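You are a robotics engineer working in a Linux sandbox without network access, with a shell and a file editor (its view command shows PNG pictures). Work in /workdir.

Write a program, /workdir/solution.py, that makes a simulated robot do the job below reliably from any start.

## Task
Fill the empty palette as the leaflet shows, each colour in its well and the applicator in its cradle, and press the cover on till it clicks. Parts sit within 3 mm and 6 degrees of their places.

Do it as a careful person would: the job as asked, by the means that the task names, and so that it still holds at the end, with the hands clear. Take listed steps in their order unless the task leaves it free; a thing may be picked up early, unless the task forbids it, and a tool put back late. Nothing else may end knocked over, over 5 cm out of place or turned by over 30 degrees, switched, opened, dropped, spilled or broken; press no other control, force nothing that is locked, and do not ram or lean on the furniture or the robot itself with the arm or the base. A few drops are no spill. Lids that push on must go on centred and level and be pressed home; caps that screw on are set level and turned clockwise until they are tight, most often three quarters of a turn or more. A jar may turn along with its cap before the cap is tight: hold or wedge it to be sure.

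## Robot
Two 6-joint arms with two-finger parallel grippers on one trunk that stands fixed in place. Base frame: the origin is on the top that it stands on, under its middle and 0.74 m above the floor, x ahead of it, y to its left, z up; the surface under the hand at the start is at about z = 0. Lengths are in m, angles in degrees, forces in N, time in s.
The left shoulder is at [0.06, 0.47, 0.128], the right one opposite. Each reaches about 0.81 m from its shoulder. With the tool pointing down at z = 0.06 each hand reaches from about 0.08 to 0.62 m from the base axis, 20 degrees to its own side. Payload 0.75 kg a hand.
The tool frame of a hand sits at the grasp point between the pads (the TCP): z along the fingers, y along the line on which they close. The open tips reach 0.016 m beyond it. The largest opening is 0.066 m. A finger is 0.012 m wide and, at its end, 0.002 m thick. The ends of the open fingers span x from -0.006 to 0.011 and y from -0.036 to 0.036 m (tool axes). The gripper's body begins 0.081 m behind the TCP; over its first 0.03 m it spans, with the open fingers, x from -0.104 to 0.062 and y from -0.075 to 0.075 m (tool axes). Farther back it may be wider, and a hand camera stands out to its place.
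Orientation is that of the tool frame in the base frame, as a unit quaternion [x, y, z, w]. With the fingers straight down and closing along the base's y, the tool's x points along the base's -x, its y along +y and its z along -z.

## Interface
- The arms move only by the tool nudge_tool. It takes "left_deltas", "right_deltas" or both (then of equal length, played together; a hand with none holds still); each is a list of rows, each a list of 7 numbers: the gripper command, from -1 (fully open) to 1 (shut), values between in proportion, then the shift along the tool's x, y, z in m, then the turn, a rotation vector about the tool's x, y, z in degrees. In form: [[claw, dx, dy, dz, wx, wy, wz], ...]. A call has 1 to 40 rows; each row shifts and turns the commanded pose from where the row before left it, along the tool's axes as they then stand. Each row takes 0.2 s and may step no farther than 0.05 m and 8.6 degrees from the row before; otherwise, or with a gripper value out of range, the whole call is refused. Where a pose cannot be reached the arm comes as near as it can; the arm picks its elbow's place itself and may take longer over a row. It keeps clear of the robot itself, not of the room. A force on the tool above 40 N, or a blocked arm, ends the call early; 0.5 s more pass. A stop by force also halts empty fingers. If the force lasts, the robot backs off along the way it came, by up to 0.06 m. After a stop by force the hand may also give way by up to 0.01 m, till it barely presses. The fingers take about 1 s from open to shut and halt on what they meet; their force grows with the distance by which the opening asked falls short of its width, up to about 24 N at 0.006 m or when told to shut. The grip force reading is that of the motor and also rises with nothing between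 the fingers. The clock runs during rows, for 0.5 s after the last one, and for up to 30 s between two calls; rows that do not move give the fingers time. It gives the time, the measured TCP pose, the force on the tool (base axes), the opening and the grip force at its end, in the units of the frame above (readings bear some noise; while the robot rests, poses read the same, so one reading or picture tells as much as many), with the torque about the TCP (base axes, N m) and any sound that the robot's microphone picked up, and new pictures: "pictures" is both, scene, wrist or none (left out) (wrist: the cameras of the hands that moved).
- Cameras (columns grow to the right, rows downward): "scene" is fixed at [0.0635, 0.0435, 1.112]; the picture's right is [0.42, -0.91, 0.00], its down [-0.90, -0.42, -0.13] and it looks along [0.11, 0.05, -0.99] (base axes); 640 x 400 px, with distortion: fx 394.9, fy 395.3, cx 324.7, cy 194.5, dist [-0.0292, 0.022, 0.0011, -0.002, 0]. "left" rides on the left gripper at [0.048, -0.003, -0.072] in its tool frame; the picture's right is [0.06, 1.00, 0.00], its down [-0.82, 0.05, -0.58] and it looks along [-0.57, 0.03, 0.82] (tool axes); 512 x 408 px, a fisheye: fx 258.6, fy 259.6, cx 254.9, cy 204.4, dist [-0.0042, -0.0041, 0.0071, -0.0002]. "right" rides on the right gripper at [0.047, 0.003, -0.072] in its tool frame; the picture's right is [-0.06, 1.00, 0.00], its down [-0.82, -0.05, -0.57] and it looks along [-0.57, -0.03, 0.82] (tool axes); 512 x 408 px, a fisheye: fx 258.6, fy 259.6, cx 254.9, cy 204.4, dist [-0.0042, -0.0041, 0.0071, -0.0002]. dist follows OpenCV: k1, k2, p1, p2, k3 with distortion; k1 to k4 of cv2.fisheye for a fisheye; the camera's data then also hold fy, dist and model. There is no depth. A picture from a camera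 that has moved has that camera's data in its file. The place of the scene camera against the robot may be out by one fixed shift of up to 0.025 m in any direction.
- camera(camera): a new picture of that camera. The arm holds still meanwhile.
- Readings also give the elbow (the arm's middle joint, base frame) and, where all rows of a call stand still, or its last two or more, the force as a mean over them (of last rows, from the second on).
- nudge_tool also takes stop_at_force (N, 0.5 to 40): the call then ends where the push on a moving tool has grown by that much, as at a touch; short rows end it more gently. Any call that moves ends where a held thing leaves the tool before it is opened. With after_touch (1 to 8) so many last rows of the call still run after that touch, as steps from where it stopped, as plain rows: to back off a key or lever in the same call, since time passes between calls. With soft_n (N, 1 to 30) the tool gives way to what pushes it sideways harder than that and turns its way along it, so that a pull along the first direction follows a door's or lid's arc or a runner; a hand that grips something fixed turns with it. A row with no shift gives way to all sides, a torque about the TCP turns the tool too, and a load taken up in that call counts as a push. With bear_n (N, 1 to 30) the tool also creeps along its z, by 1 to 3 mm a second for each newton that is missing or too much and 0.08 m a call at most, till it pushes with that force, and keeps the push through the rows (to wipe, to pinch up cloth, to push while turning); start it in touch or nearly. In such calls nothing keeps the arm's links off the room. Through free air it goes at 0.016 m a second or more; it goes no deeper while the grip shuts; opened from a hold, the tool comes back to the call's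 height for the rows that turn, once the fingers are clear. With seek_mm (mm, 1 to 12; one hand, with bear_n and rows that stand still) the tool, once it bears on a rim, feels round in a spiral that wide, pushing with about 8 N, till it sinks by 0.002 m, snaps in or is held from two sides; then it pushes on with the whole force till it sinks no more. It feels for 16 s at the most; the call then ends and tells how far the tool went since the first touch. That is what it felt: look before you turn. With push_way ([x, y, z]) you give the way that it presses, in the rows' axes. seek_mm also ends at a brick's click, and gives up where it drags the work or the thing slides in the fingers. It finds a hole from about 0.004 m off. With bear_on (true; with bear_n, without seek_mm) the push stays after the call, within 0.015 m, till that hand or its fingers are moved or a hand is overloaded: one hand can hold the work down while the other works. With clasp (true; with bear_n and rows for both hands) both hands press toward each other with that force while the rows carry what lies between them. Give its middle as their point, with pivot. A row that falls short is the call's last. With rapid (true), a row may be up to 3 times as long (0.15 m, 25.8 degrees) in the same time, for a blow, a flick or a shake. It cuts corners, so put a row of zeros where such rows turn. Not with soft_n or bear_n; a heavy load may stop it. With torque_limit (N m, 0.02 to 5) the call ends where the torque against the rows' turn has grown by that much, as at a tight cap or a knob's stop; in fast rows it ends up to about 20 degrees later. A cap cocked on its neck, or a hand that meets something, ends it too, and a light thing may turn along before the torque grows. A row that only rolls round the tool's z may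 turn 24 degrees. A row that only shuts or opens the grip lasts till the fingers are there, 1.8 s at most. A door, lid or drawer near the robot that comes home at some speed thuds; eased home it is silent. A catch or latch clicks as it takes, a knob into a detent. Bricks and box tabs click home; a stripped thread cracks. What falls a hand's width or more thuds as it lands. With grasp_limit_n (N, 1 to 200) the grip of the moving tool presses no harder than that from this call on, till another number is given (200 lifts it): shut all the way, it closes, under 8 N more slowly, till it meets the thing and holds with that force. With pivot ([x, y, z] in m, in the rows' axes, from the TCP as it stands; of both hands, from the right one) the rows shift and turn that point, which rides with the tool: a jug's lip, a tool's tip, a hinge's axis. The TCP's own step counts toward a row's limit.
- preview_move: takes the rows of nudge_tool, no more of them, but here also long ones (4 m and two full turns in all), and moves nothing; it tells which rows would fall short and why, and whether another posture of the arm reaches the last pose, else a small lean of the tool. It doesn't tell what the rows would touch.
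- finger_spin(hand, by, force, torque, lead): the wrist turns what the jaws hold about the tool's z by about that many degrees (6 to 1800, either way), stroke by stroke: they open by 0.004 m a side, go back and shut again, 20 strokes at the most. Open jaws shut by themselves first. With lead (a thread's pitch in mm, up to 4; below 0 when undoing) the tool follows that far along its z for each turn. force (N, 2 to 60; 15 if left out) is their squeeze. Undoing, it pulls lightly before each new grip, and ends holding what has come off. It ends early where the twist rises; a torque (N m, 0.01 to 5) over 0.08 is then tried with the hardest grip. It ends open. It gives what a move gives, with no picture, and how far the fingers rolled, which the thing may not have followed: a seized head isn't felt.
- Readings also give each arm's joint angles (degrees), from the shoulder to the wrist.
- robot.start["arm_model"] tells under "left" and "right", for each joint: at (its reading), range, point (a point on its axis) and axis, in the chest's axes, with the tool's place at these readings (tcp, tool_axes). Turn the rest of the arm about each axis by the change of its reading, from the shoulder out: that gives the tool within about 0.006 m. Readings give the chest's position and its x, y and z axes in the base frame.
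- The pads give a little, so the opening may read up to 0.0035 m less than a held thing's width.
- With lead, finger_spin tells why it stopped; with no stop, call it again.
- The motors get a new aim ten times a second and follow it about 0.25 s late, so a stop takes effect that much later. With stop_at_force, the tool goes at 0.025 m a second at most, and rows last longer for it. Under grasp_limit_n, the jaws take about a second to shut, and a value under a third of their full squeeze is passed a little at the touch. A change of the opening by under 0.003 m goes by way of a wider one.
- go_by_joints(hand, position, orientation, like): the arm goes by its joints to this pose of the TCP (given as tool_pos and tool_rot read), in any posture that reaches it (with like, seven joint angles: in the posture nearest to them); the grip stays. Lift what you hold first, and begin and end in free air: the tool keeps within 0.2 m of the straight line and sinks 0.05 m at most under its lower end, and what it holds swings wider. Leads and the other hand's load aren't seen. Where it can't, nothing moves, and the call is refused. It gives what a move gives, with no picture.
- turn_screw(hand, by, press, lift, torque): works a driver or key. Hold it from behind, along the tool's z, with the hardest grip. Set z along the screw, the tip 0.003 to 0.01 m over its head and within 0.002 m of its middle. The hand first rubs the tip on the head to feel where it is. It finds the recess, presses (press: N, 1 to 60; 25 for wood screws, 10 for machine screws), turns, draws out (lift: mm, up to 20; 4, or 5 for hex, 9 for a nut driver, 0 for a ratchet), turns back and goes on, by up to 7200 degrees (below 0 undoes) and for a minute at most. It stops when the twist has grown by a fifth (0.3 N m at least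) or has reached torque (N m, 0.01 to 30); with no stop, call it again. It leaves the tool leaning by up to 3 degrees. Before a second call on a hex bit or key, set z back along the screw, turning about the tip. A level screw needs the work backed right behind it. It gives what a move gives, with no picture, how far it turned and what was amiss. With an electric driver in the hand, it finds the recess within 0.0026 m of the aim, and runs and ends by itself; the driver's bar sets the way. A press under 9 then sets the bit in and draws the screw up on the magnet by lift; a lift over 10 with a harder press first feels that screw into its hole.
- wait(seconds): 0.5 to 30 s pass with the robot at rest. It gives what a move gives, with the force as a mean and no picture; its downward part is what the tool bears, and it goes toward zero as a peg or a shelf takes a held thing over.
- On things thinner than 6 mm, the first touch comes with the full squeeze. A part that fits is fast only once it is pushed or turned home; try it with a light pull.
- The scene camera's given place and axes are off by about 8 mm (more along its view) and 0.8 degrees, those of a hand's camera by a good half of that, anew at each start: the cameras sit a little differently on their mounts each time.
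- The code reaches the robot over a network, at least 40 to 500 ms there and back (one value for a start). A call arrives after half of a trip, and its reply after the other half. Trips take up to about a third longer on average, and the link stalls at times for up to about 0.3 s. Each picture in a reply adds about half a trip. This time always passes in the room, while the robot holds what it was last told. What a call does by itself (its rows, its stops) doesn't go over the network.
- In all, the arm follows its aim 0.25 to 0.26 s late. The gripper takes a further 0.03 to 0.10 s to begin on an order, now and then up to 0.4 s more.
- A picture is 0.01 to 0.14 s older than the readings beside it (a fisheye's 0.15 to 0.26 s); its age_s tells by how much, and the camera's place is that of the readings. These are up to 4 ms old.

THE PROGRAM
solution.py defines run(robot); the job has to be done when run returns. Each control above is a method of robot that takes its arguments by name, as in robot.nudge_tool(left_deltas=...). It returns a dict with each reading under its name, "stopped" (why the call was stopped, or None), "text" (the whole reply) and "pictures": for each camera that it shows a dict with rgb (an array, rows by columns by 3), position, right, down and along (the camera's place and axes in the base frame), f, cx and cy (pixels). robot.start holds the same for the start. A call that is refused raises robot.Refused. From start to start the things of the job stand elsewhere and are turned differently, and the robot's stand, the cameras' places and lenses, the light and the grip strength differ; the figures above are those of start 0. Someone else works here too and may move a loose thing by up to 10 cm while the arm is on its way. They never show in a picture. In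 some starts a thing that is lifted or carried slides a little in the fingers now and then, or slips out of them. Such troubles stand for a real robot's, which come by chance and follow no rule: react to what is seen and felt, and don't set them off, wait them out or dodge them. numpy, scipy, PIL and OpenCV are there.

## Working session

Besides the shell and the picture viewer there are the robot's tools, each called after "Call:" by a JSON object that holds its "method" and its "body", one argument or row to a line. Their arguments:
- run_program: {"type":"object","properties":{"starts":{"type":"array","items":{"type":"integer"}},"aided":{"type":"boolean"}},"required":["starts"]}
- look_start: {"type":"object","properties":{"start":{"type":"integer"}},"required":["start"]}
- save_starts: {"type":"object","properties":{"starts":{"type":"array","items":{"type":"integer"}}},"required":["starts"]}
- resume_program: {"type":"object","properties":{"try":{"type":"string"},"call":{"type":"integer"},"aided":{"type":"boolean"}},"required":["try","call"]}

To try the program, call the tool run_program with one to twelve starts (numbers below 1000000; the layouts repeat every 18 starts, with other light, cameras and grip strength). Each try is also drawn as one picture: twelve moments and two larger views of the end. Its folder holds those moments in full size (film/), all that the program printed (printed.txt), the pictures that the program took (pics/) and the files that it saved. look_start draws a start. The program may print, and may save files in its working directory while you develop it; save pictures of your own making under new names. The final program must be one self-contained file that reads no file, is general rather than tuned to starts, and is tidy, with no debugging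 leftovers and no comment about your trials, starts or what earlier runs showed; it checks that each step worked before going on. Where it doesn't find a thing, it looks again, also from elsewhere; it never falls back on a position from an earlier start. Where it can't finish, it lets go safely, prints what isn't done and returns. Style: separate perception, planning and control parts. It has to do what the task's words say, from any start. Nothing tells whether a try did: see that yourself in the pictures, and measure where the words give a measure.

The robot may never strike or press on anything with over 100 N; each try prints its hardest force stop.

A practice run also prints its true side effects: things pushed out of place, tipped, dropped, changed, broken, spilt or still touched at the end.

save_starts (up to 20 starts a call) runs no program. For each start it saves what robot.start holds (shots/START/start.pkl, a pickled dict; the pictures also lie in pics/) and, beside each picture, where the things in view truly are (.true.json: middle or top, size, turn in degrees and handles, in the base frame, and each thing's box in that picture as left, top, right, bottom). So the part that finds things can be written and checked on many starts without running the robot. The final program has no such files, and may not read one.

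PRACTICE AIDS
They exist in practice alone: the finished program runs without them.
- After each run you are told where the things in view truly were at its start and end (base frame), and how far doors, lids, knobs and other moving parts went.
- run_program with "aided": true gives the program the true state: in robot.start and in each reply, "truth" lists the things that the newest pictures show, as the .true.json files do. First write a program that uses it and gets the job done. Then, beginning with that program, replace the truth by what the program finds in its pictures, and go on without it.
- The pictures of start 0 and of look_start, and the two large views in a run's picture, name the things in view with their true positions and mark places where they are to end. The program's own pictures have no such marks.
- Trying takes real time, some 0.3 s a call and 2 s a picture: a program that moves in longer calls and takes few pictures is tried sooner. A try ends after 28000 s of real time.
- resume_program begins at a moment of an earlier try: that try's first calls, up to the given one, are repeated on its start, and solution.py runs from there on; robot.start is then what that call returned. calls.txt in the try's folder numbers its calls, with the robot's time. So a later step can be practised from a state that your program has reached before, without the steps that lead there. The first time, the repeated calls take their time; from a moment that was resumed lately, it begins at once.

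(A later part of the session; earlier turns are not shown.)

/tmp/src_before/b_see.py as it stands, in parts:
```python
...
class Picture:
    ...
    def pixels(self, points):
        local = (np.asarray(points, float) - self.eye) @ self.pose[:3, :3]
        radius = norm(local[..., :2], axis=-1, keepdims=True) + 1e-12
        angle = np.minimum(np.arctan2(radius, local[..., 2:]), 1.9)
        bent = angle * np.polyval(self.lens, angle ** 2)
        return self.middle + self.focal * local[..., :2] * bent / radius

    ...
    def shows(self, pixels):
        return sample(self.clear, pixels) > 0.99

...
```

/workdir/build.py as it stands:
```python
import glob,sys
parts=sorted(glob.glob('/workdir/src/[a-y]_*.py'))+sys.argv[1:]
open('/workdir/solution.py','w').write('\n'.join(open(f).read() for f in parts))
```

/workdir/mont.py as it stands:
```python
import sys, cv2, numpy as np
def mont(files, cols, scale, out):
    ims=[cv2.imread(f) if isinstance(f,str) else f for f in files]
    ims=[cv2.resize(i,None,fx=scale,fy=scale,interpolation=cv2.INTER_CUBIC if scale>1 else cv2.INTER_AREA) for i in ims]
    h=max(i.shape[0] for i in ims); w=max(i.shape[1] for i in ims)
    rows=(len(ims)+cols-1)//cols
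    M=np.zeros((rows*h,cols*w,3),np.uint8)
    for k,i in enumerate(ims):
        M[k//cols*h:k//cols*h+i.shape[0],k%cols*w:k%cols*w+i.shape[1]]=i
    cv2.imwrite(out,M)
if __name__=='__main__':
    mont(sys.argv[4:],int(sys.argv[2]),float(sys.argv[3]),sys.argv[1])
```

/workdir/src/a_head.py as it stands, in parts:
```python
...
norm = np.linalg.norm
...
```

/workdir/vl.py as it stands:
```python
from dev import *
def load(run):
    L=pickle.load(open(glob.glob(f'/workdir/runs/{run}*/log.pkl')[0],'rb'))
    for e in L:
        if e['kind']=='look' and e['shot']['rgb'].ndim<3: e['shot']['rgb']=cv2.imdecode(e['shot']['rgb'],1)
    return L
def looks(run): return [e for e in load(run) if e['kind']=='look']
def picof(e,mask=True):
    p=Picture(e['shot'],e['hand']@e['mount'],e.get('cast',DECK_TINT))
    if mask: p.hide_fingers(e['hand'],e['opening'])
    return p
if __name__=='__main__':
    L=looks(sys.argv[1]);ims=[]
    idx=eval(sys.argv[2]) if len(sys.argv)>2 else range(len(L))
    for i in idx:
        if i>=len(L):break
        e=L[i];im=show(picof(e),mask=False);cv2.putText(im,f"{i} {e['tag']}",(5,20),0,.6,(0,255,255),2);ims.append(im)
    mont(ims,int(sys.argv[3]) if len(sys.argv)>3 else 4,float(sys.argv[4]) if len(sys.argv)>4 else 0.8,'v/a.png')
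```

Call:
{"method": "run_program", "body": {
  "starts": [115,116,117,118],
  "aided": true
}}

```text
start 115: the program ran to its end; ended at 2305 s after 667 calls; force stops 0; side effects: none; picture: runs/022_start115/film.png
truly, at the start (base frame, m): empty palette middle [0.345, -0.068, 0.009], turned -90.0 degrees; cream eyeshadow pan middle [0.205, 0.364, 0.007], turned 112.0 degrees; yellow eyeshadow pan middle [0.261, 0.418, 0.007], turned 18.0 degrees; orange eyeshadow pan middle [0.351, 0.339, 0.007], turned -113.0 degrees; red eyeshadow pan middle [0.04, 0.149, 0.007], turned -48.0 degrees; pink eyeshadow pan middle [0.168, 0.156, 0.007], turned 69.0 degrees; purple eyeshadow pan middle [0.443, 0.173, 0.011], turned 115.0 degrees; blue eyeshadow pan middle [0.387, 0.396, 0.007], turned 83.0 degrees; teal eyeshadow pan middle [0.381, 0.09, 0.011], turned -136.0 degrees; green eyeshadow pan middle [0.099, 0.21, 0.007], turned -111.0 degrees; brown eyeshadow pan middle [0.613, 0.19, 0.007], turned -121.0 degrees; grey eyeshadow pan middle [0.615, 0.26, 0.007], turned -48.0 degrees; black eyeshadow pan middle [0.241, 0.174, 0.011], turned -16.0 degrees; double-ended applicator middle [0.138, -0.16, 0.005], turned -54.0 degrees; clear palette cover middle [0.366, -0.365, 0.024], turned -83.0 degrees; white eyeshadow pan middle [0.317, 0.164, 0.011], turned 90.0 degrees
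truly, at the end (base frame, m): empty palette middle [0.345, -0.068, 0.009], turned -90.0 degrees; cream eyeshadow pan middle [0.399, 0.002, 0.014], turned -139.0 degrees; yellow eyeshadow pan middle [0.398, -0.044, 0.014], turned -152.0 degrees; orange eyeshadow pan middle [0.398, -0.091, 0.014], turned 86.0 degrees; red eyeshadow pan middle [0.398, -0.137, 0.014], turned -2.0 degrees; pink eyeshadow pan middle [0.209, 0.114, 0.012], turned 41.0 degrees; purple eyeshadow pan middle [0.356, -0.045, 0.014], turned 117.0 degrees; blue eyeshadow pan middle [0.355, -0.091, 0.014], turned -79.0 degrees; teal eyeshadow pan middle [0.356, -0.137, 0.014], turned -79.0 degrees; green eyeshadow pan middle [0.314, 0.002, 0.014], turned 35.0 degrees; brown eyeshadow pan middle [0.315, -0.044, 0.014], turned -100.0 degrees; grey eyeshadow pan middle [0.314, -0.091, 0.014], turned -120.0 degrees; black eyeshadow pan middle [0.178, 0.16, 0.007], turned -171.0 degrees; double-ended applicator middle [0.138, -0.16, 0.005], turned -54.0 degrees; clear palette cover middle [0.366, -0.365, 0.024], turned -83.0 degrees; palette cover tray middle [0.338, -0.368, 0.005], turned -83.0 degrees
                                                                                                                                                                                                                                                                                                                                                                                                                                                                                                                                                    
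SETBACKS
  100s #19 the cream pan is not in the fingers
  157s #27 the yellow pan is not in the fingers
  248s #47 the yellow pan is not where it was
  328s #55 the orange pan is not in the fingers
  424s #75 the orange pan is not where it was
  545s #87 the red pan is not in the fingers
  554s #88 the red pan is not where it was
  613s #97 the pink pan is not in the fingers
  700s #117 the pink pan is not where it was
  731s #119 the pink pan is not where it was
  742s #121 the pink pan is not where it was
  764s #123 the pink pan is not where it was
  780s #125 the pink pan is not where it was
  803s #127 the pink pan is not where it was
  828s #129 the pink pan is not where it was
  848s #131 the pink pan is not where it was
  874s #133 the pink pan is not where it was
  896s #135 the pink pan is not where it was
  917s #137 the pink pan is not where it was
  FAILED the pink pan
  936s #140 the purple pan is not in the fingers
  943s #141 the purple pan is not where it was
  1030s #150 the blue pan is not in the fingers
  1127s #170 the blue pan is not where it was
  1152s #172 the blue pan is not where it was
  1237s #184 the teal pan is not in the fingers
  1304s #193 the green pan is not in the fingers
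  1360s #202 the brown pan is not in the fingers
  1368s #203 the brown pan is not where it was
  1420s #212 the grey pan is not in the fingers
  1493s #220 the black pan is not in the fingers
  1586s #240 the black pan is not where it was
  1660s #256 the black pan is not found
  1737s #272 the black pan is not found
  1809s #288 the black pan is not found
  1884s #304 the black pan is not found
  1958s #320 the black pan is not found
  2030s #336 the black pan is not found
  2104s #352 the black pan is not found
  2177s #368 the black pan is not found
  2204s #370 the fingers do not get down to the black pan
  2288s #390 the black pan is not where it was
  FAILED the black pan
END t 2304.7 cpu 427.305033417 looks 390 sends 657

start 116: the program ran to its end; ended at 1116 s after 423 calls; force stops 0; side effects: none; picture: runs/022_start116/film.png
truly, at the start (base frame, m): empty palette middle [0.311, -0.058, 0.009], turned 19.0 degrees; cream eyeshadow pan middle [0.368, 0.393, 0.007], turned 8.0 degrees; yellow eyeshadow pan middle [0.589, 0.157, 0.007], turned -91.0 degrees; orange eyeshadow pan middle [0.29, 0.225, 0.011], turned 33.0 degrees; red eyeshadow pan middle [0.444, 0.15, 0.011], turned 164.0 degrees; pink eyeshadow pan middle [0.484, -0.089, 0.007], turned 140.0 degrees; purple eyeshadow pan middle [0.263, 0.104, 0.011], turned -75.0 degrees; blue eyeshadow pan middle [0.266, 0.297, 0.011], turned 156.0 degrees; teal eyeshadow pan middle [0.563, 0.279, 0.007], turned 93.0 degrees; green eyeshadow pan middle [0.282, 0.378, 0.007], turned 74.0 degrees; brown eyeshadow pan middle [0.226, 0.401, 0.007], turned 76.0 degrees; grey eyeshadow pan middle [0.142, 0.046, 0.007], turned -179.0 degrees; black eyeshadow pan middle [0.116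, 0.101, 0.007], turned -141.0 degrees; double-ended applicator middle [0.145, -0.233, 0.005], turned 159.0 degrees; clear palette cover middle [0.377, -0.324, 0.024], turned -91.0 degrees; gold eyeshadow pan middle [0.376, 0.283, 0.011], turned 90.0 degrees
truly, at the end (base frame, m): empty palette middle [0.308, -0.058, 0.009], turned 21.0 degrees; cream eyeshadow pan middle [0.225, -0.033, 0.014], turned 94.0 degrees; yellow eyeshadow pan middle [0.268, -0.016, 0.014], turned -159.0 degrees; orange eyeshadow pan middle [0.311, 0.0, 0.014], turned 122.0 degrees; red eyeshadow pan middle [0.355, 0.016, 0.014], turned -179.0 degrees; pink eyeshadow pan middle [0.24, -0.072, 0.014], turned 141.0 degrees; purple eyeshadow pan middle [0.282, -0.055, 0.014], turned 153.0 degrees; blue eyeshadow pan middle [0.326, -0.039, 0.014], turned 71.0 degrees; teal eyeshadow pan middle [0.368, -0.023, 0.014], turned 74.0 degrees; green eyeshadow pan middle [0.254, -0.112, 0.014], turned -47.0 degrees; brown eyeshadow pan middle [0.298, -0.096, 0.014], turned 62.0 degrees; grey eyeshadow pan middle [0.341, -0.079, 0.014], turned 172.0 degrees; black eyeshadow pan middle [0.384, -0.062, 0.014], turned -124.0 degrees; double-ended applicator middle [0.145, -0.233, 0.005], turned 159.0 degrees; clear palette cover middle [0.377, -0.324, 0.024], turned -91.0 degrees; palette cover tray middle [0.349, -0.324, 0.005], turned -91.0 degrees
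                                                                                                                                                                                                                                                                                                                                                                                                                                                                                                                                                                                                                                                                                                                                                                                                                                                                                                                                                                                                                                                                                                                                                                                                                                                                                                                                                                                                                                                                                                                                                               
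SETBACKS
  101s #18 the cream pan is not in the fingers
  112s #19 the cream pan is not where it was
  186s #28 the yellow pan is not in the fingers
  203s #30 the yellow pan is not where it was
  266s #39 the orange pan is not in the fingers
  323s #48 the red pan is not in the fingers
  389s #58 the pink pan is not in the fingers
  446s #67 the purple pan is not in the fingers
  513s #76 the blue pan is not in the fingers
  530s #79 the blue pan is not where it was
  592s #86 the blue pan does not sit in its place
  662s #95 the teal pan is not in the fingers
  738s #104 the green pan is not in the fingers
  840s #124 the green pan is not where it was
  870s #126 the green pan is not where it was
  941s #134 the brown pan is not in the fingers
  964s #135 the brown pan is not where it was
  1011s #143 the grey pan is not in the fingers
  1024s #145 the grey pan is not where it was
  1081s #155 the black pan is not in the fingers
END t 1116.2 cpu 112.335664753 looks 160 sends 413

start 117: the program ran to its end; ended at 2921 s after 771 calls; force stops 0; side effects: none; picture: runs/022_start117/film.png
truly, at the start (base frame, m): empty palette middle [0.368, -0.053, 0.009], turned -17.0 degrees; cream eyeshadow pan middle [0.124, -0.026, 0.007], turned 61.0 degrees; yellow eyeshadow pan middle [0.567, 0.174, 0.007], turned 96.0 degrees; orange eyeshadow pan middle [0.535, 0.25, 0.007], turned 176.0 degrees; red eyeshadow pan middle [0.589, 0.263, 0.007], turned 22.0 degrees; pink eyeshadow pan middle [0.317, 0.353, 0.007], turned 45.0 degrees; purple eyeshadow pan middle [0.307, 0.416, 0.007], turned -126.0 degrees; blue eyeshadow pan middle [0.268, 0.161, 0.011], turned -148.0 degrees; teal eyeshadow pan middle [0.378, 0.386, 0.007], turned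 -159.0 degrees; green eyeshadow pan middle [0.206, -0.077, 0.007], turned 10.0 degrees; brown eyeshadow pan middle [0.116, 0.247, 0.007], turned -146.0 degrees; grey eyeshadow pan middle [0.174, 0.194, 0.007], turned 173.0 degrees; black eyeshadow pan middle [0.155, 0.075, 0.007], turned -140.0 degrees; double-ended applicator middle [0.124, -0.199, 0.005], turned -119.0 degrees; clear palette cover middle [0.392, -0.301, 0.024], turned -92.0 degrees; gold eyeshadow pan middle [0.376, 0.283, 0.011], turned 90.0 degrees
truly, at the end (base frame, m): empty palette middle [0.367, -0.053, 0.009], turned -17.0 degrees; cream eyeshadow pan middle [0.317, 0.018, 0.014], turned -54.0 degrees; yellow eyeshadow pan middle [0.36, 0.055, 0.012], turned -30.0 degrees; orange eyeshadow pan middle [0.405, -0.008, 0.014], turned -154.0 degrees; red eyeshadow pan middle [0.446, -0.019, 0.022], turned -45.0 degrees; pink eyeshadow pan middle [0.305, -0.023, 0.014], turned -128.0 degrees; purple eyeshadow pan middle [0.348, -0.036, 0.014], turned -1.0 degrees; blue eyeshadow pan middle [0.393, -0.049, 0.014], turned -37.0 degrees; teal eyeshadow pan middle [0.437, -0.062, 0.014], turned 170.0 degrees; green eyeshadow pan middle [0.293, -0.063, 0.014], turned -4.0 degrees; brown eyeshadow pan middle [0.381, -0.089, 0.014], turned -112.0 degrees; grey eyeshadow pan middle [0.237, 0.008, 0.007], turned -58.0 degrees; black eyeshadow pan middle [0.425, -0.102, 0.014], turned 112.0 degrees; double-ended applicator middle [0.124, -0.199, 0.005], turned -119.0 degrees; clear palette cover middle [0.392, -0.301, 0.024], turned -92.0 degrees; gold eyeshadow pan middle [0.376, 0.283, 0.011], turned 90.0 degrees
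                                                                                                                                                                                                                                                                                                                                    
SETBACKS
  97s #18 the cream pan is not in the fingers
  165s #26 the yellow pan is not in the fingers
  172s #27 the yellow pan is not where it was
  182s #29 the yellow pan is not where it was
  203s #31 the yellow pan is not where it was
  223s #33 the yellow pan is not where it was
  248s #35 the yellow pan is not where it was
  275s #37 the yellow pan is not where it was
  299s #39 the yellow pan is not where it was
  316s #41 the yellow pan is not where it was
  335s #44 the yellow pan is not where it was
  353s #46 the yellow pan is not where it was
  378s #48 the yellow pan is not where it was
  FAILED the yellow pan
  448s #57 the red pan is not in the fingers
  548s #77 the red pan is not where it was
  626s #93 the red pan is not found
  700s #109 the red pan is not found
  774s #125 the red pan is not found
  853s #141 the red pan is not found
  932s #157 the red pan is not found
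  1010s #173 the red pan is not found
  1083s #189 the red pan is not found
  1159s #205 the red pan is not found
  1232s #221 the red pan is not found
  1308s #237 the red pan is not found
  FAILED the red pan
  1345s #240 the pink pan is not in the fingers
  1447s #260 the pink pan is not where it was
  1526s #268 the purple pan is not in the fingers
  1618s #277 the blue pan is not in the fingers
  1693s #286 the teal pan is not in the fingers
  1801s #306 the teal pan is not where it was
  1918s #318 the green pan is not in the fingers
  2002s #327 the brown pan is not in the fingers
  2015s #328 the brown pan is not where it was
  2104s #348 the brown pan is not where it was
  2180s #364 the brown pan is not found
  2253s #380 the brown pan is not found
  2324s #396 the brown pan is not found
  2399s #412 the brown pan is not found
  2473s #428 the brown pan is not found
  2547s #444 the brown pan is not found
  2621s #460 the brown pan is not found
  2696s #476 the brown pan is not found
  2771s #492 the brown pan is not found
  FAILED the brown pan
  2813s #495 the grey pan is not in the fingers
  2828s #496 the grey pan is not where it was
  2886s #505 the black pan is not in the fingers
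END t 2920.8 cpu 624.5767938490001 looks 510 sends 763

start 118: the program ran to its end; ended at 3484 s after 950 calls; force stops 0; side effects: none; picture: runs/022_start118/film.png
truly, at the start (base frame, m): empty palette middle [0.345, -0.068, 0.009], turned -90.0 degrees; cream eyeshadow pan middle [0.17, 0.24, 0.007], turned -54.0 degrees; yellow eyeshadow pan middle [0.515, 0.327, 0.007], turned 1.0 degrees; orange eyeshadow pan middle [0.438, 0.279, 0.011], turned 89.0 degrees; red eyeshadow pan middle [0.337, 0.394, 0.007], turned 148.0 degrees; pink eyeshadow pan middle [0.409, 0.183, 0.011], turned -40.0 degrees; purple eyeshadow pan middle [0.199, 0.08, 0.007], turned -44.0 degrees; blue eyeshadow pan middle [0.195, -0.16, 0.007], turned 20.0 degrees; teal eyeshadow pan middle [0.391, 0.403, 0.007], turned -9.0 degrees; green eyeshadow pan middle [0.059, 0.1, 0.007], turned 74.0 degrees; brown eyeshadow pan middle [0.176, 0.15, 0.007], turned -67.0 degrees; grey eyeshadow pan middle [0.436, 0.354, 0.007], turned 7.0 degrees; black eyeshadow pan middle [0.59, 0.266, 0.007], turned 113.0 degrees; double-ended applicator middle [0.155, -0.268, 0.005], turned 80.0 degrees; clear palette cover middle [0.37, -0.33, 0.024], turned -92.0 degrees; gold eyeshadow pan middle [0.376, 0.283, 0.011], turned 90.0 degrees
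truly, at the end (base frame, m): empty palette middle [0.345, -0.068, 0.009], turned -90.0 degrees; cream eyeshadow pan middle [0.397, 0.002, 0.014], turned -85.0 degrees; yellow eyeshadow pan middle [0.258, 0.192, 0.019], turned 25.0 degrees; orange eyeshadow pan middle [0.398, -0.09, 0.014], turned 32.0 degrees; red eyeshadow pan middle [0.398, -0.136, 0.014], turned 46.0 degrees; pink eyeshadow pan middle [0.357, 0.006, 0.022], turned -150.0 degrees; purple eyeshadow pan middle [0.356, -0.045, 0.014], turned -87.0 degrees; blue eyeshadow pan middle [0.355, -0.091, 0.014], turned -26.0 degrees; teal eyeshadow pan middle [0.355, -0.137, 0.014], turned -68.0 degrees; green eyeshadow pan middle [0.313, 0.001, 0.014], turned -122.0 degrees; brown eyeshadow pan middle [0.314, -0.091, 0.014], turned 38.0 degrees; grey eyeshadow pan middle [0.411, 0.087, 0.011], turned -95.0 degrees; black eyeshadow pan middle [0.314, -0.137, 0.014], turned -9.0 degrees; double-ended applicator middle [0.155, -0.268, 0.005], turned 80.0 degrees; clear palette cover middle [0.37, -0.33, 0.024], turned -92.0 degrees; palette cover tray middle [0.342, -0.329, 0.005], turned -92.0 degrees
                                                                                                                                                                                                                                                                                                      
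SETBACKS
  93s #17 the left arm was stopped: stopped in row 12 (left hand): the held thing left the tool; the commanded pose is n
  107s #18 the cream pan is not where it was
  170s #27 the yellow pan is not in the fingers
  263s #47 the yellow pan is not where it was
  341s #63 the yellow pan is not found
  416s #79 the yellow pan is not found
  496s #95 the yellow pan is not found
  571s #111 the yellow pan is not found
  648s #127 the yellow pan is not found
  724s #143 the yellow pan is not found
  803s #159 the yellow pan is not found
  881s #175 the yellow pan is not found
  959s #191 the yellow pan is not found
  1034s #207 the yellow pan is not found
  FAILED the yellow pan
  1074s #211 the orange pan is not in the fingers
  1226s #228 the pink pan is not in the fingers
  1312s #248 the pink pan is not where it was
  1386s #264 the pink pan is not found
  1459s #280 the pink pan is not found
  1541s #296 the pink pan is not found
  1615s #312 the pink pan is not found
  1689s #328 the pink pan is not found
  1762s #344 the pink pan is not found
  1838s #360 the pink pan is not found
  1910s #376 the pink pan is not found
  1982s #392 the pink pan is not found
  2056s #408 the pink pan is not found
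  FAILED the pink pan
  2089s #411 the purple pan is not in the fingers
  2101s #413 the purple pan is not where it was
  2257s #435 the green pan is not in the fingers
  2264s #436 the green pan is not where it was
  2341s #446 the brown pan is not in the fingers
  2429s #466 the brown pan is not where it was
  2505s #482 the brown pan is not found
  2579s #498 the brown pan is not found
  2656s #514 the brown pan is not found
  2730s #530 the brown pan is not found
  2806s #546 the brown pan is not found
  2881s #562 the brown pan is not found
  2957s #578 the brown pan is not found
  3035s #594 the brown pan is not found
  3112s #610 the brown pan is not found
  3185s #626 the brown pan is not found
  FAILED the brown pan
  3227s #629 the grey pan is not in the fingers
  3246s #630 the grey pan is not where it was
  3307s #639 the black pan is not in the fingers
  3397s #659 the black pan is not where it was
END t 3484.4 cpu 713.9037831009999 looks 667 sends 944
```

```bash
cd /workdir; for s in 115 116 117 118; do echo == $s; grep -E "^DROPPED|^FAILED" runs/022_start$s/printed.txt | cut -c1-250 | sed "s/'name': //;s/ eyeshadow pan//"; done
```

```text
== 115
DROPPED the cream pan row 2 of 11 [([0.398, 0.001, 0.014], 0)]
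DROPPED the yellow pan row 1 of 28 [([0.271, 0.38, 0.007], 0)]
DROPPED the orange pan row 3 of 38 [([0.356, 0.366, 0.007], 0)]
DROPPED the red pan row 13 of 22 [([0.355, -0.066, 0.019], 0)]
DROPPED the pink pan row 5 of 22 [([0.209, 0.114, 0.012], 26)]
FAILED the pink pan TRUE [-113.  -147.3] [-0.003, 0.027] tilt 26 {'pink', 'centre': [0.209, 0.114, 0.012], 'size': [0.03, 0.03, 0.013], 'yaw': 41.0, 'tilt': 26, 'foot_top_z': [-0.003, 0.027]}
DROPPED the purple pan row 8 of 17 [([0.373, -0.017, 0.019], 0)]
DROPPED the blue pan row 25 of 40 [([0.458, 0.147, 0.014], 18)]
DROPPED the teal pan row 17 of 26 [([0.356, -0.137, 0.014], 0)]
DROPPED the green pan row 24 of 33 [([0.314, 0.002, 0.014], 0)]
DROPPED the brown pan row 6 of 19 [([0.508, 0.063, 0.007], 0)]
DROPPED the grey pan row 0 of 9 [([0.314, -0.089, 0.014], 0)]
DROPPED the black pan row 4 of 24 [([0.178, 0.16, 0.007], 180)]
FAILED the black pan TRUE [-297.  -135.3] [0.0, 0.013] tilt 180 {'black', 'centre': [0.178, 0.16, 0.007], 'size': [0.03, 0.03, 0.013], 'yaw': -171.0, 'tilt': 180, 'foot_top_z': [0.0, 0.013]}
== 116
DROPPED the cream pan row 14 of 23 [([0.26, -0.006, 0.019], 0)]
DROPPED the yellow pan row 12 of 30 [([0.458, 0.042, 0.007], 0)]
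DROPPED the orange pan row 0 of 9 [([0.315, -0.001, 0.013], 0)]
DROPPED the red pan row 8 of 17 [([0.366, 0.026, 0.019], 0)]
DROPPED the pink pan row 0 of 9 [([0.239, -0.072, 0.014], 0)]
DROPPED the purple pan row 0 of 9 [([0.283, -0.057, 0.013], 0)]
DROPPED the blue pan row 28 of 37 [([0.331, -0.012, 0.023], 24)]
DROPPED the teal pan row 2 of 11 [([0.37, -0.025, 0.014], 0)]
DROPPED the green pan row 10 of 40 [([0.353, 0.303, 0.014], 15)]
DROPPED the brown pan row 19 of 28 [([0.338, -0.067, 0.019], 0)]
DROPPED the grey pan row 0 of 15 [([0.142, 0.044, 0.007], 0)]
DROPPED the black pan row 3 of 12 [([0.383, -0.063, 0.014], 0)]
== 117
DROPPED the cream pan row 22 of 31 [([0.316, 0.006, 0.019], 0)]
DROPPED the yellow pan row 20 of 29 [([0.36, 0.055, 0.012], 24)]
FAILED the yellow pan TRUE [-16.2  48.6] [-0.003, 0.026] tilt 24 {'yellow', 'centre': [0.36, 0.055, 0.012], 'size': [0.03, 0.03, 0.013], 'yaw': -30.0, 'tilt': 24, 'foot_top_z': [-0.003, 0.026]}
DROPPED the orange pan row 3 of 12 [([0.404, -0.008, 0.014], 0)]
DROPPED the red pan row 27 of 36 [([0.453, -0.024, 0.022], 101)]
FAILED the red pan TRUE [-4.3  3. ] [0.002, 0.041] tilt 92 {'red', 'centre': [0.446, -0.019, 0.022], 'size': [0.03, 0.03, 0.013], 'yaw': -45.0, 'tilt': 92, 'foot_top_z': [0.002, 0.041]}
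DROPPED the pink pan row 10 of 28 [([0.368, 0.219, 0.011], 0)]
DROPPED the purple pan row 24 of 33 [([0.348, -0.036, 0.014], 0)]
DROPPED the blue pan row 18 of 27 [([0.389, -0.037, 0.019], 0)]
DROPPED the teal pan row 14 of 40 [([0.44, 0.284, 0.011], 0)]
DROPPED the green pan row 27 of 36 [([0.293, -0.061, 0.014], 0)]
DROPPED the brown pan row 11 of 30 [([0.183, 0.098, 0.007], 180)]
FAILED the brown pan TRUE [-198.1  122. ] [0.0, 0.013] tilt 180 {'brown', 'centre': [0.183, 0.098, 0.007], 'size': [0.03, 0.03, 0.013], 'yaw': -95.0, 'tilt': 180, 'foot_top_z': [0.0, 0.013]}
DROPPED the grey pan row 15 of 31 [([0.237, 0.008, 0.007], 180)]
DROPPED the black pan row 14 of 23 [([0.425, -0.102, 0.014], 0)]
== 118
DROPPED the cream pan row 13 of 40 [([0.175, 0.216, 0.007], 180)]
DROPPED the yellow pan row 15 of 36 [([0.258, 0.192, 0.019], 92)]
FAILED the yellow pan TRUE [-237.  -139.3] [-0.002, 0.04] tilt 92 {'yellow', 'centre': [0.258, 0.192, 0.019], 'size': [0.03, 0.03, 0.013], 'yaw': 25.0, 'tilt': 92, 'foot_top_z': [-0.002, 0.04]}
DROPPED the orange pan row 1 of 10 [([0.398, -0.091, 0.014], 0)]
DROPPED the pink pan row 20 of 29 [([0.356, 0.006, 0.022], 92)]
FAILED the pink pan TRUE [-5.   0.7] [0.004, 0.039] tilt 92 {'pink', 'centre': [0.356, 0.006, 0.022], 'size': [0.03, 0.03, 0.013], 'yaw': -154.0, 'tilt': 92, 'foot_top_z': [0.004, 0.039]}
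DROPPED the purple pan row 11 of 20 [([0.34, -0.026, 0.019], 0)]
DROPPED the blue pan row 0 of 9 [([0.356, -0.091, 0.013], 0)]
DROPPED the green pan row 5 of 16 [([0.144, 0.046, 0.007], 0)]
DROPPED the brown pan row 9 of 23 [([0.257, 0.046, 0.007], 180)]
FAILED the brown pan TRUE [-91.  -56.3] [0.0, 0.013] tilt 180 {'brown', 'centre': [0.257, 0.046, 0.007], 'size': [0.03, 0.03, 0.013], 'yaw': 9.0, 'tilt': 180, 'foot_top_z': [0.0, 0.013]}
DROPPED the grey pan row 24 of 40 [([0.411, 0.087, 0.011], 0)]
DROPPED the black pan row 7 of 40 [([0.506, 0.304, 0.007], 0)]
```

```bash
cd /workdir && cat dev.py | head -50; cat > n1.py <<'E'
from vl import *
def crop(e,pt,r=0.035,size=220):
    p=picof(e,False);c=p.pixels(np.array(pt));w=r/norm(pt-p.eye)*p.focal[0]
    M=np.array([[size/2/w,0,size/2-c[0]*size/2/w],[0,size/2/w,size/2-c[1]*size/2/w]])
    return cv2.warpAffine(e['shot']['rgb'],M,(size,size),flags=cv2.INTER_CUBIC)
if __name__=='__main__':
  ims=[]
  for run,pt,lo,hi in [('022_start115',(.209,.114,.012),98,138),('022_start115',(.178,.16,.007),221,390),('022_start117',(.446,-.019,.022),58,240),('022_start118',(.258,.192,.019),28,207),('022_start118',(.175,.216,.007),18,21),('022_start118',(.257,.046,.007),447,629)]:
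    L=looks(run)[lo:hi];pt=np.array(pt);c=[]
    for e in L:
        p=picof(e)
        if p.shows(p.pixels(pt[None]))[0]: c.append((norm(pt-p.eye),e))
    c.sort(key=lambda x:x[0]);ch=[]
    for d,e in c:
        if all(norm(picof(e,False).eye-picof(o,False).eye)>.04 for _,o in ch): ch.append((d,e))
        if len(ch)==6:break
    for k in range(6):
        if k<len(ch):
            im=crop(ch[k][1],pt);cv2.putText(im,f"{ch[k][1]['n']} d{ch[k][0]*100:.0f}",(3,15),0,.5,(255,0,0),1)
        else: im=np.zeros((220,220,3),np.uint8)
        ims.append(im)
  cv2.imwrite('v/a.png',np.vstack([np.hstack(ims[i:i+6]) for i in range(0,len(ims),6)])[...,::-1])
E
python n1.py
```

```text
import os
os.environ['OMP_NUM_THREADS']='1';os.environ['OPENBLAS_NUM_THREADS']='1'
import glob,pickle,sys,time,json
import numpy as np
np.set_printoptions(precision=4, suppress=True, linewidth=200)
exec(compile(''.join(open(f).read() for f in sorted(glob.glob('/workdir/src/[a-y]_*.py'))),'sol','exec'))
from mont import mont
def camT(p): return rigid(np.array([p['right'],p['down'],p['along']],float).T,p['position'])
def toolT(r,h): return rigid(Rotation.from_quat(r[h+'_tool_rot']).as_matrix(),r[h+'_tool_pos'])
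def show(pic,pts=(),scale=1,col=(0,0,255),mask=True):
    im=pic.rgb[...,::-1].copy()
    if mask: im[pic.clear<.5]=im[pic.clear<.5]*.6+[50,0,0]
    im=cv2.resize(im.astype(np.uint8),None,fx=scale,fy=scale,interpolation=cv2.INTER_CUBIC)
    for q in np.reshape(pts,(-1,2)):
        if np.isfinite(q).all(): cv2.circle(im,tuple(np.round((q+.5)*scale-.5).astype(int).tolist()),1,col,-1)
    return cv2.rotate(im,cv2.ROTATE_180)
```

View /workdir/v/a.png

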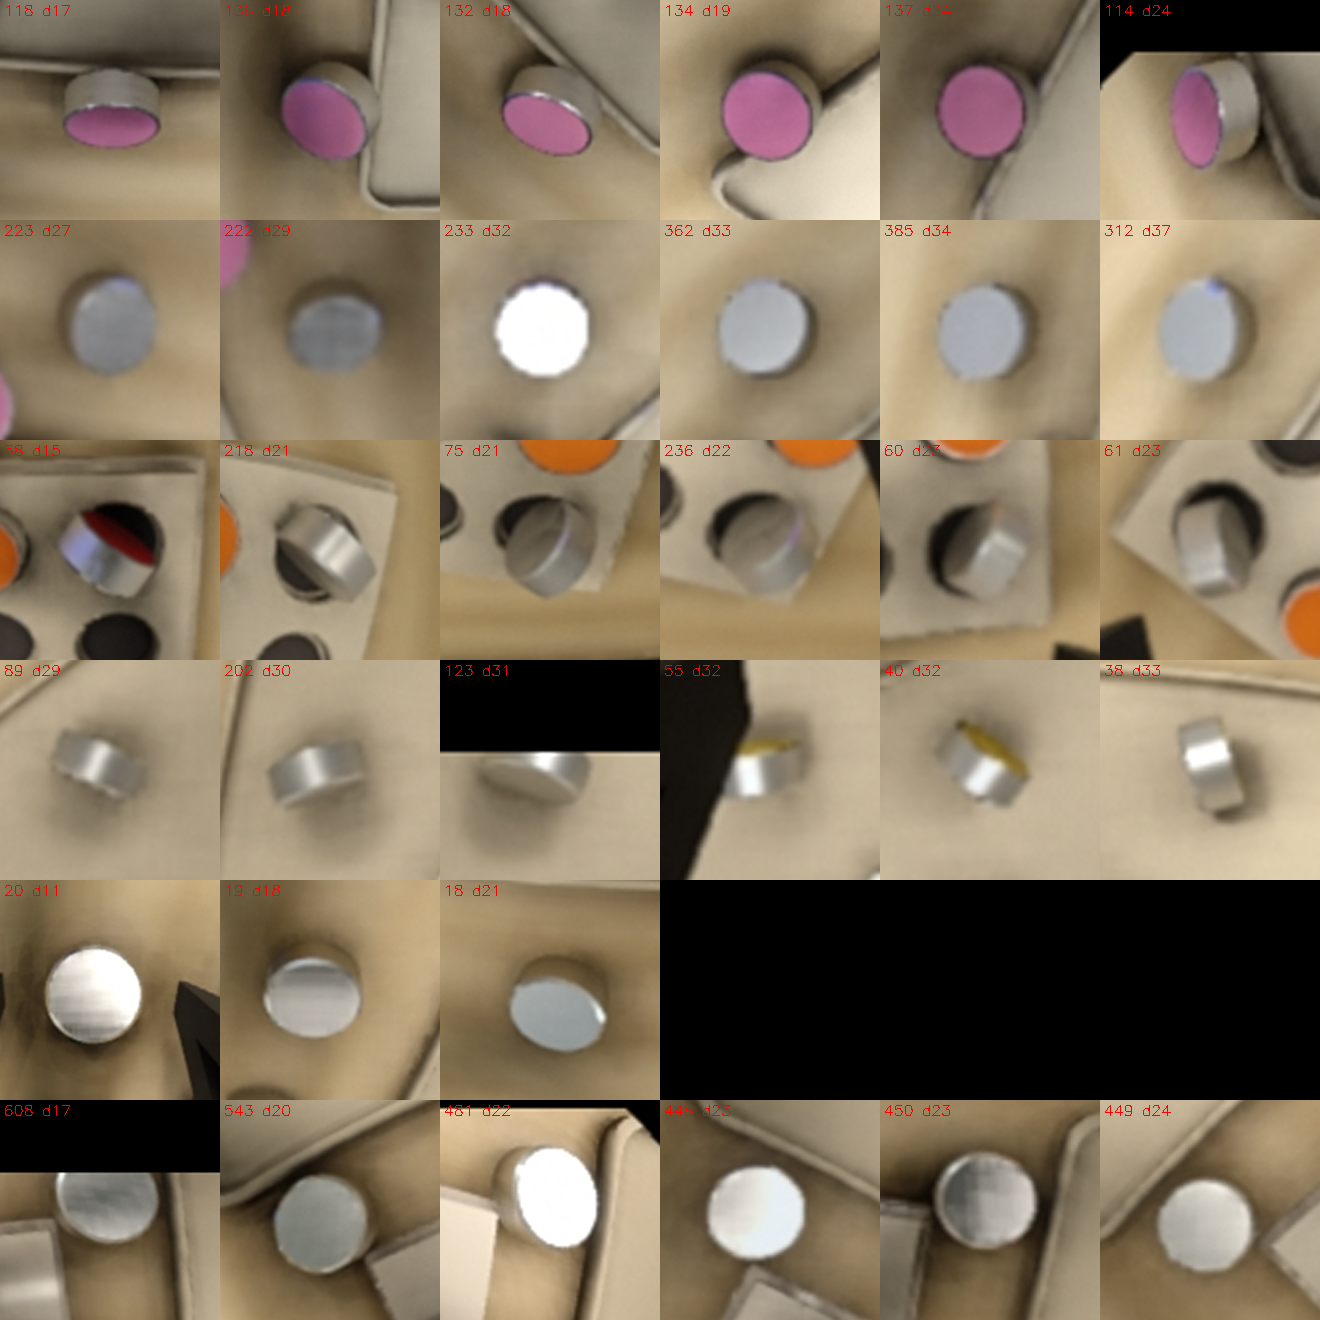

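```bash
cd /workdir && python build.py && cp solution.py v1_solution.py && python -c "
import importlib.util as u;s=u.spec_from_file_location('solution','solution.py');m=u.module_from_spec(s);import sys;sys.modules['solution']=m;s.loader.exec_module(m);print(m.run)" && wc solution.py
```

```text
<function run at 0x7f623cf7e980>
 2052 11083 95364 solution.py
```

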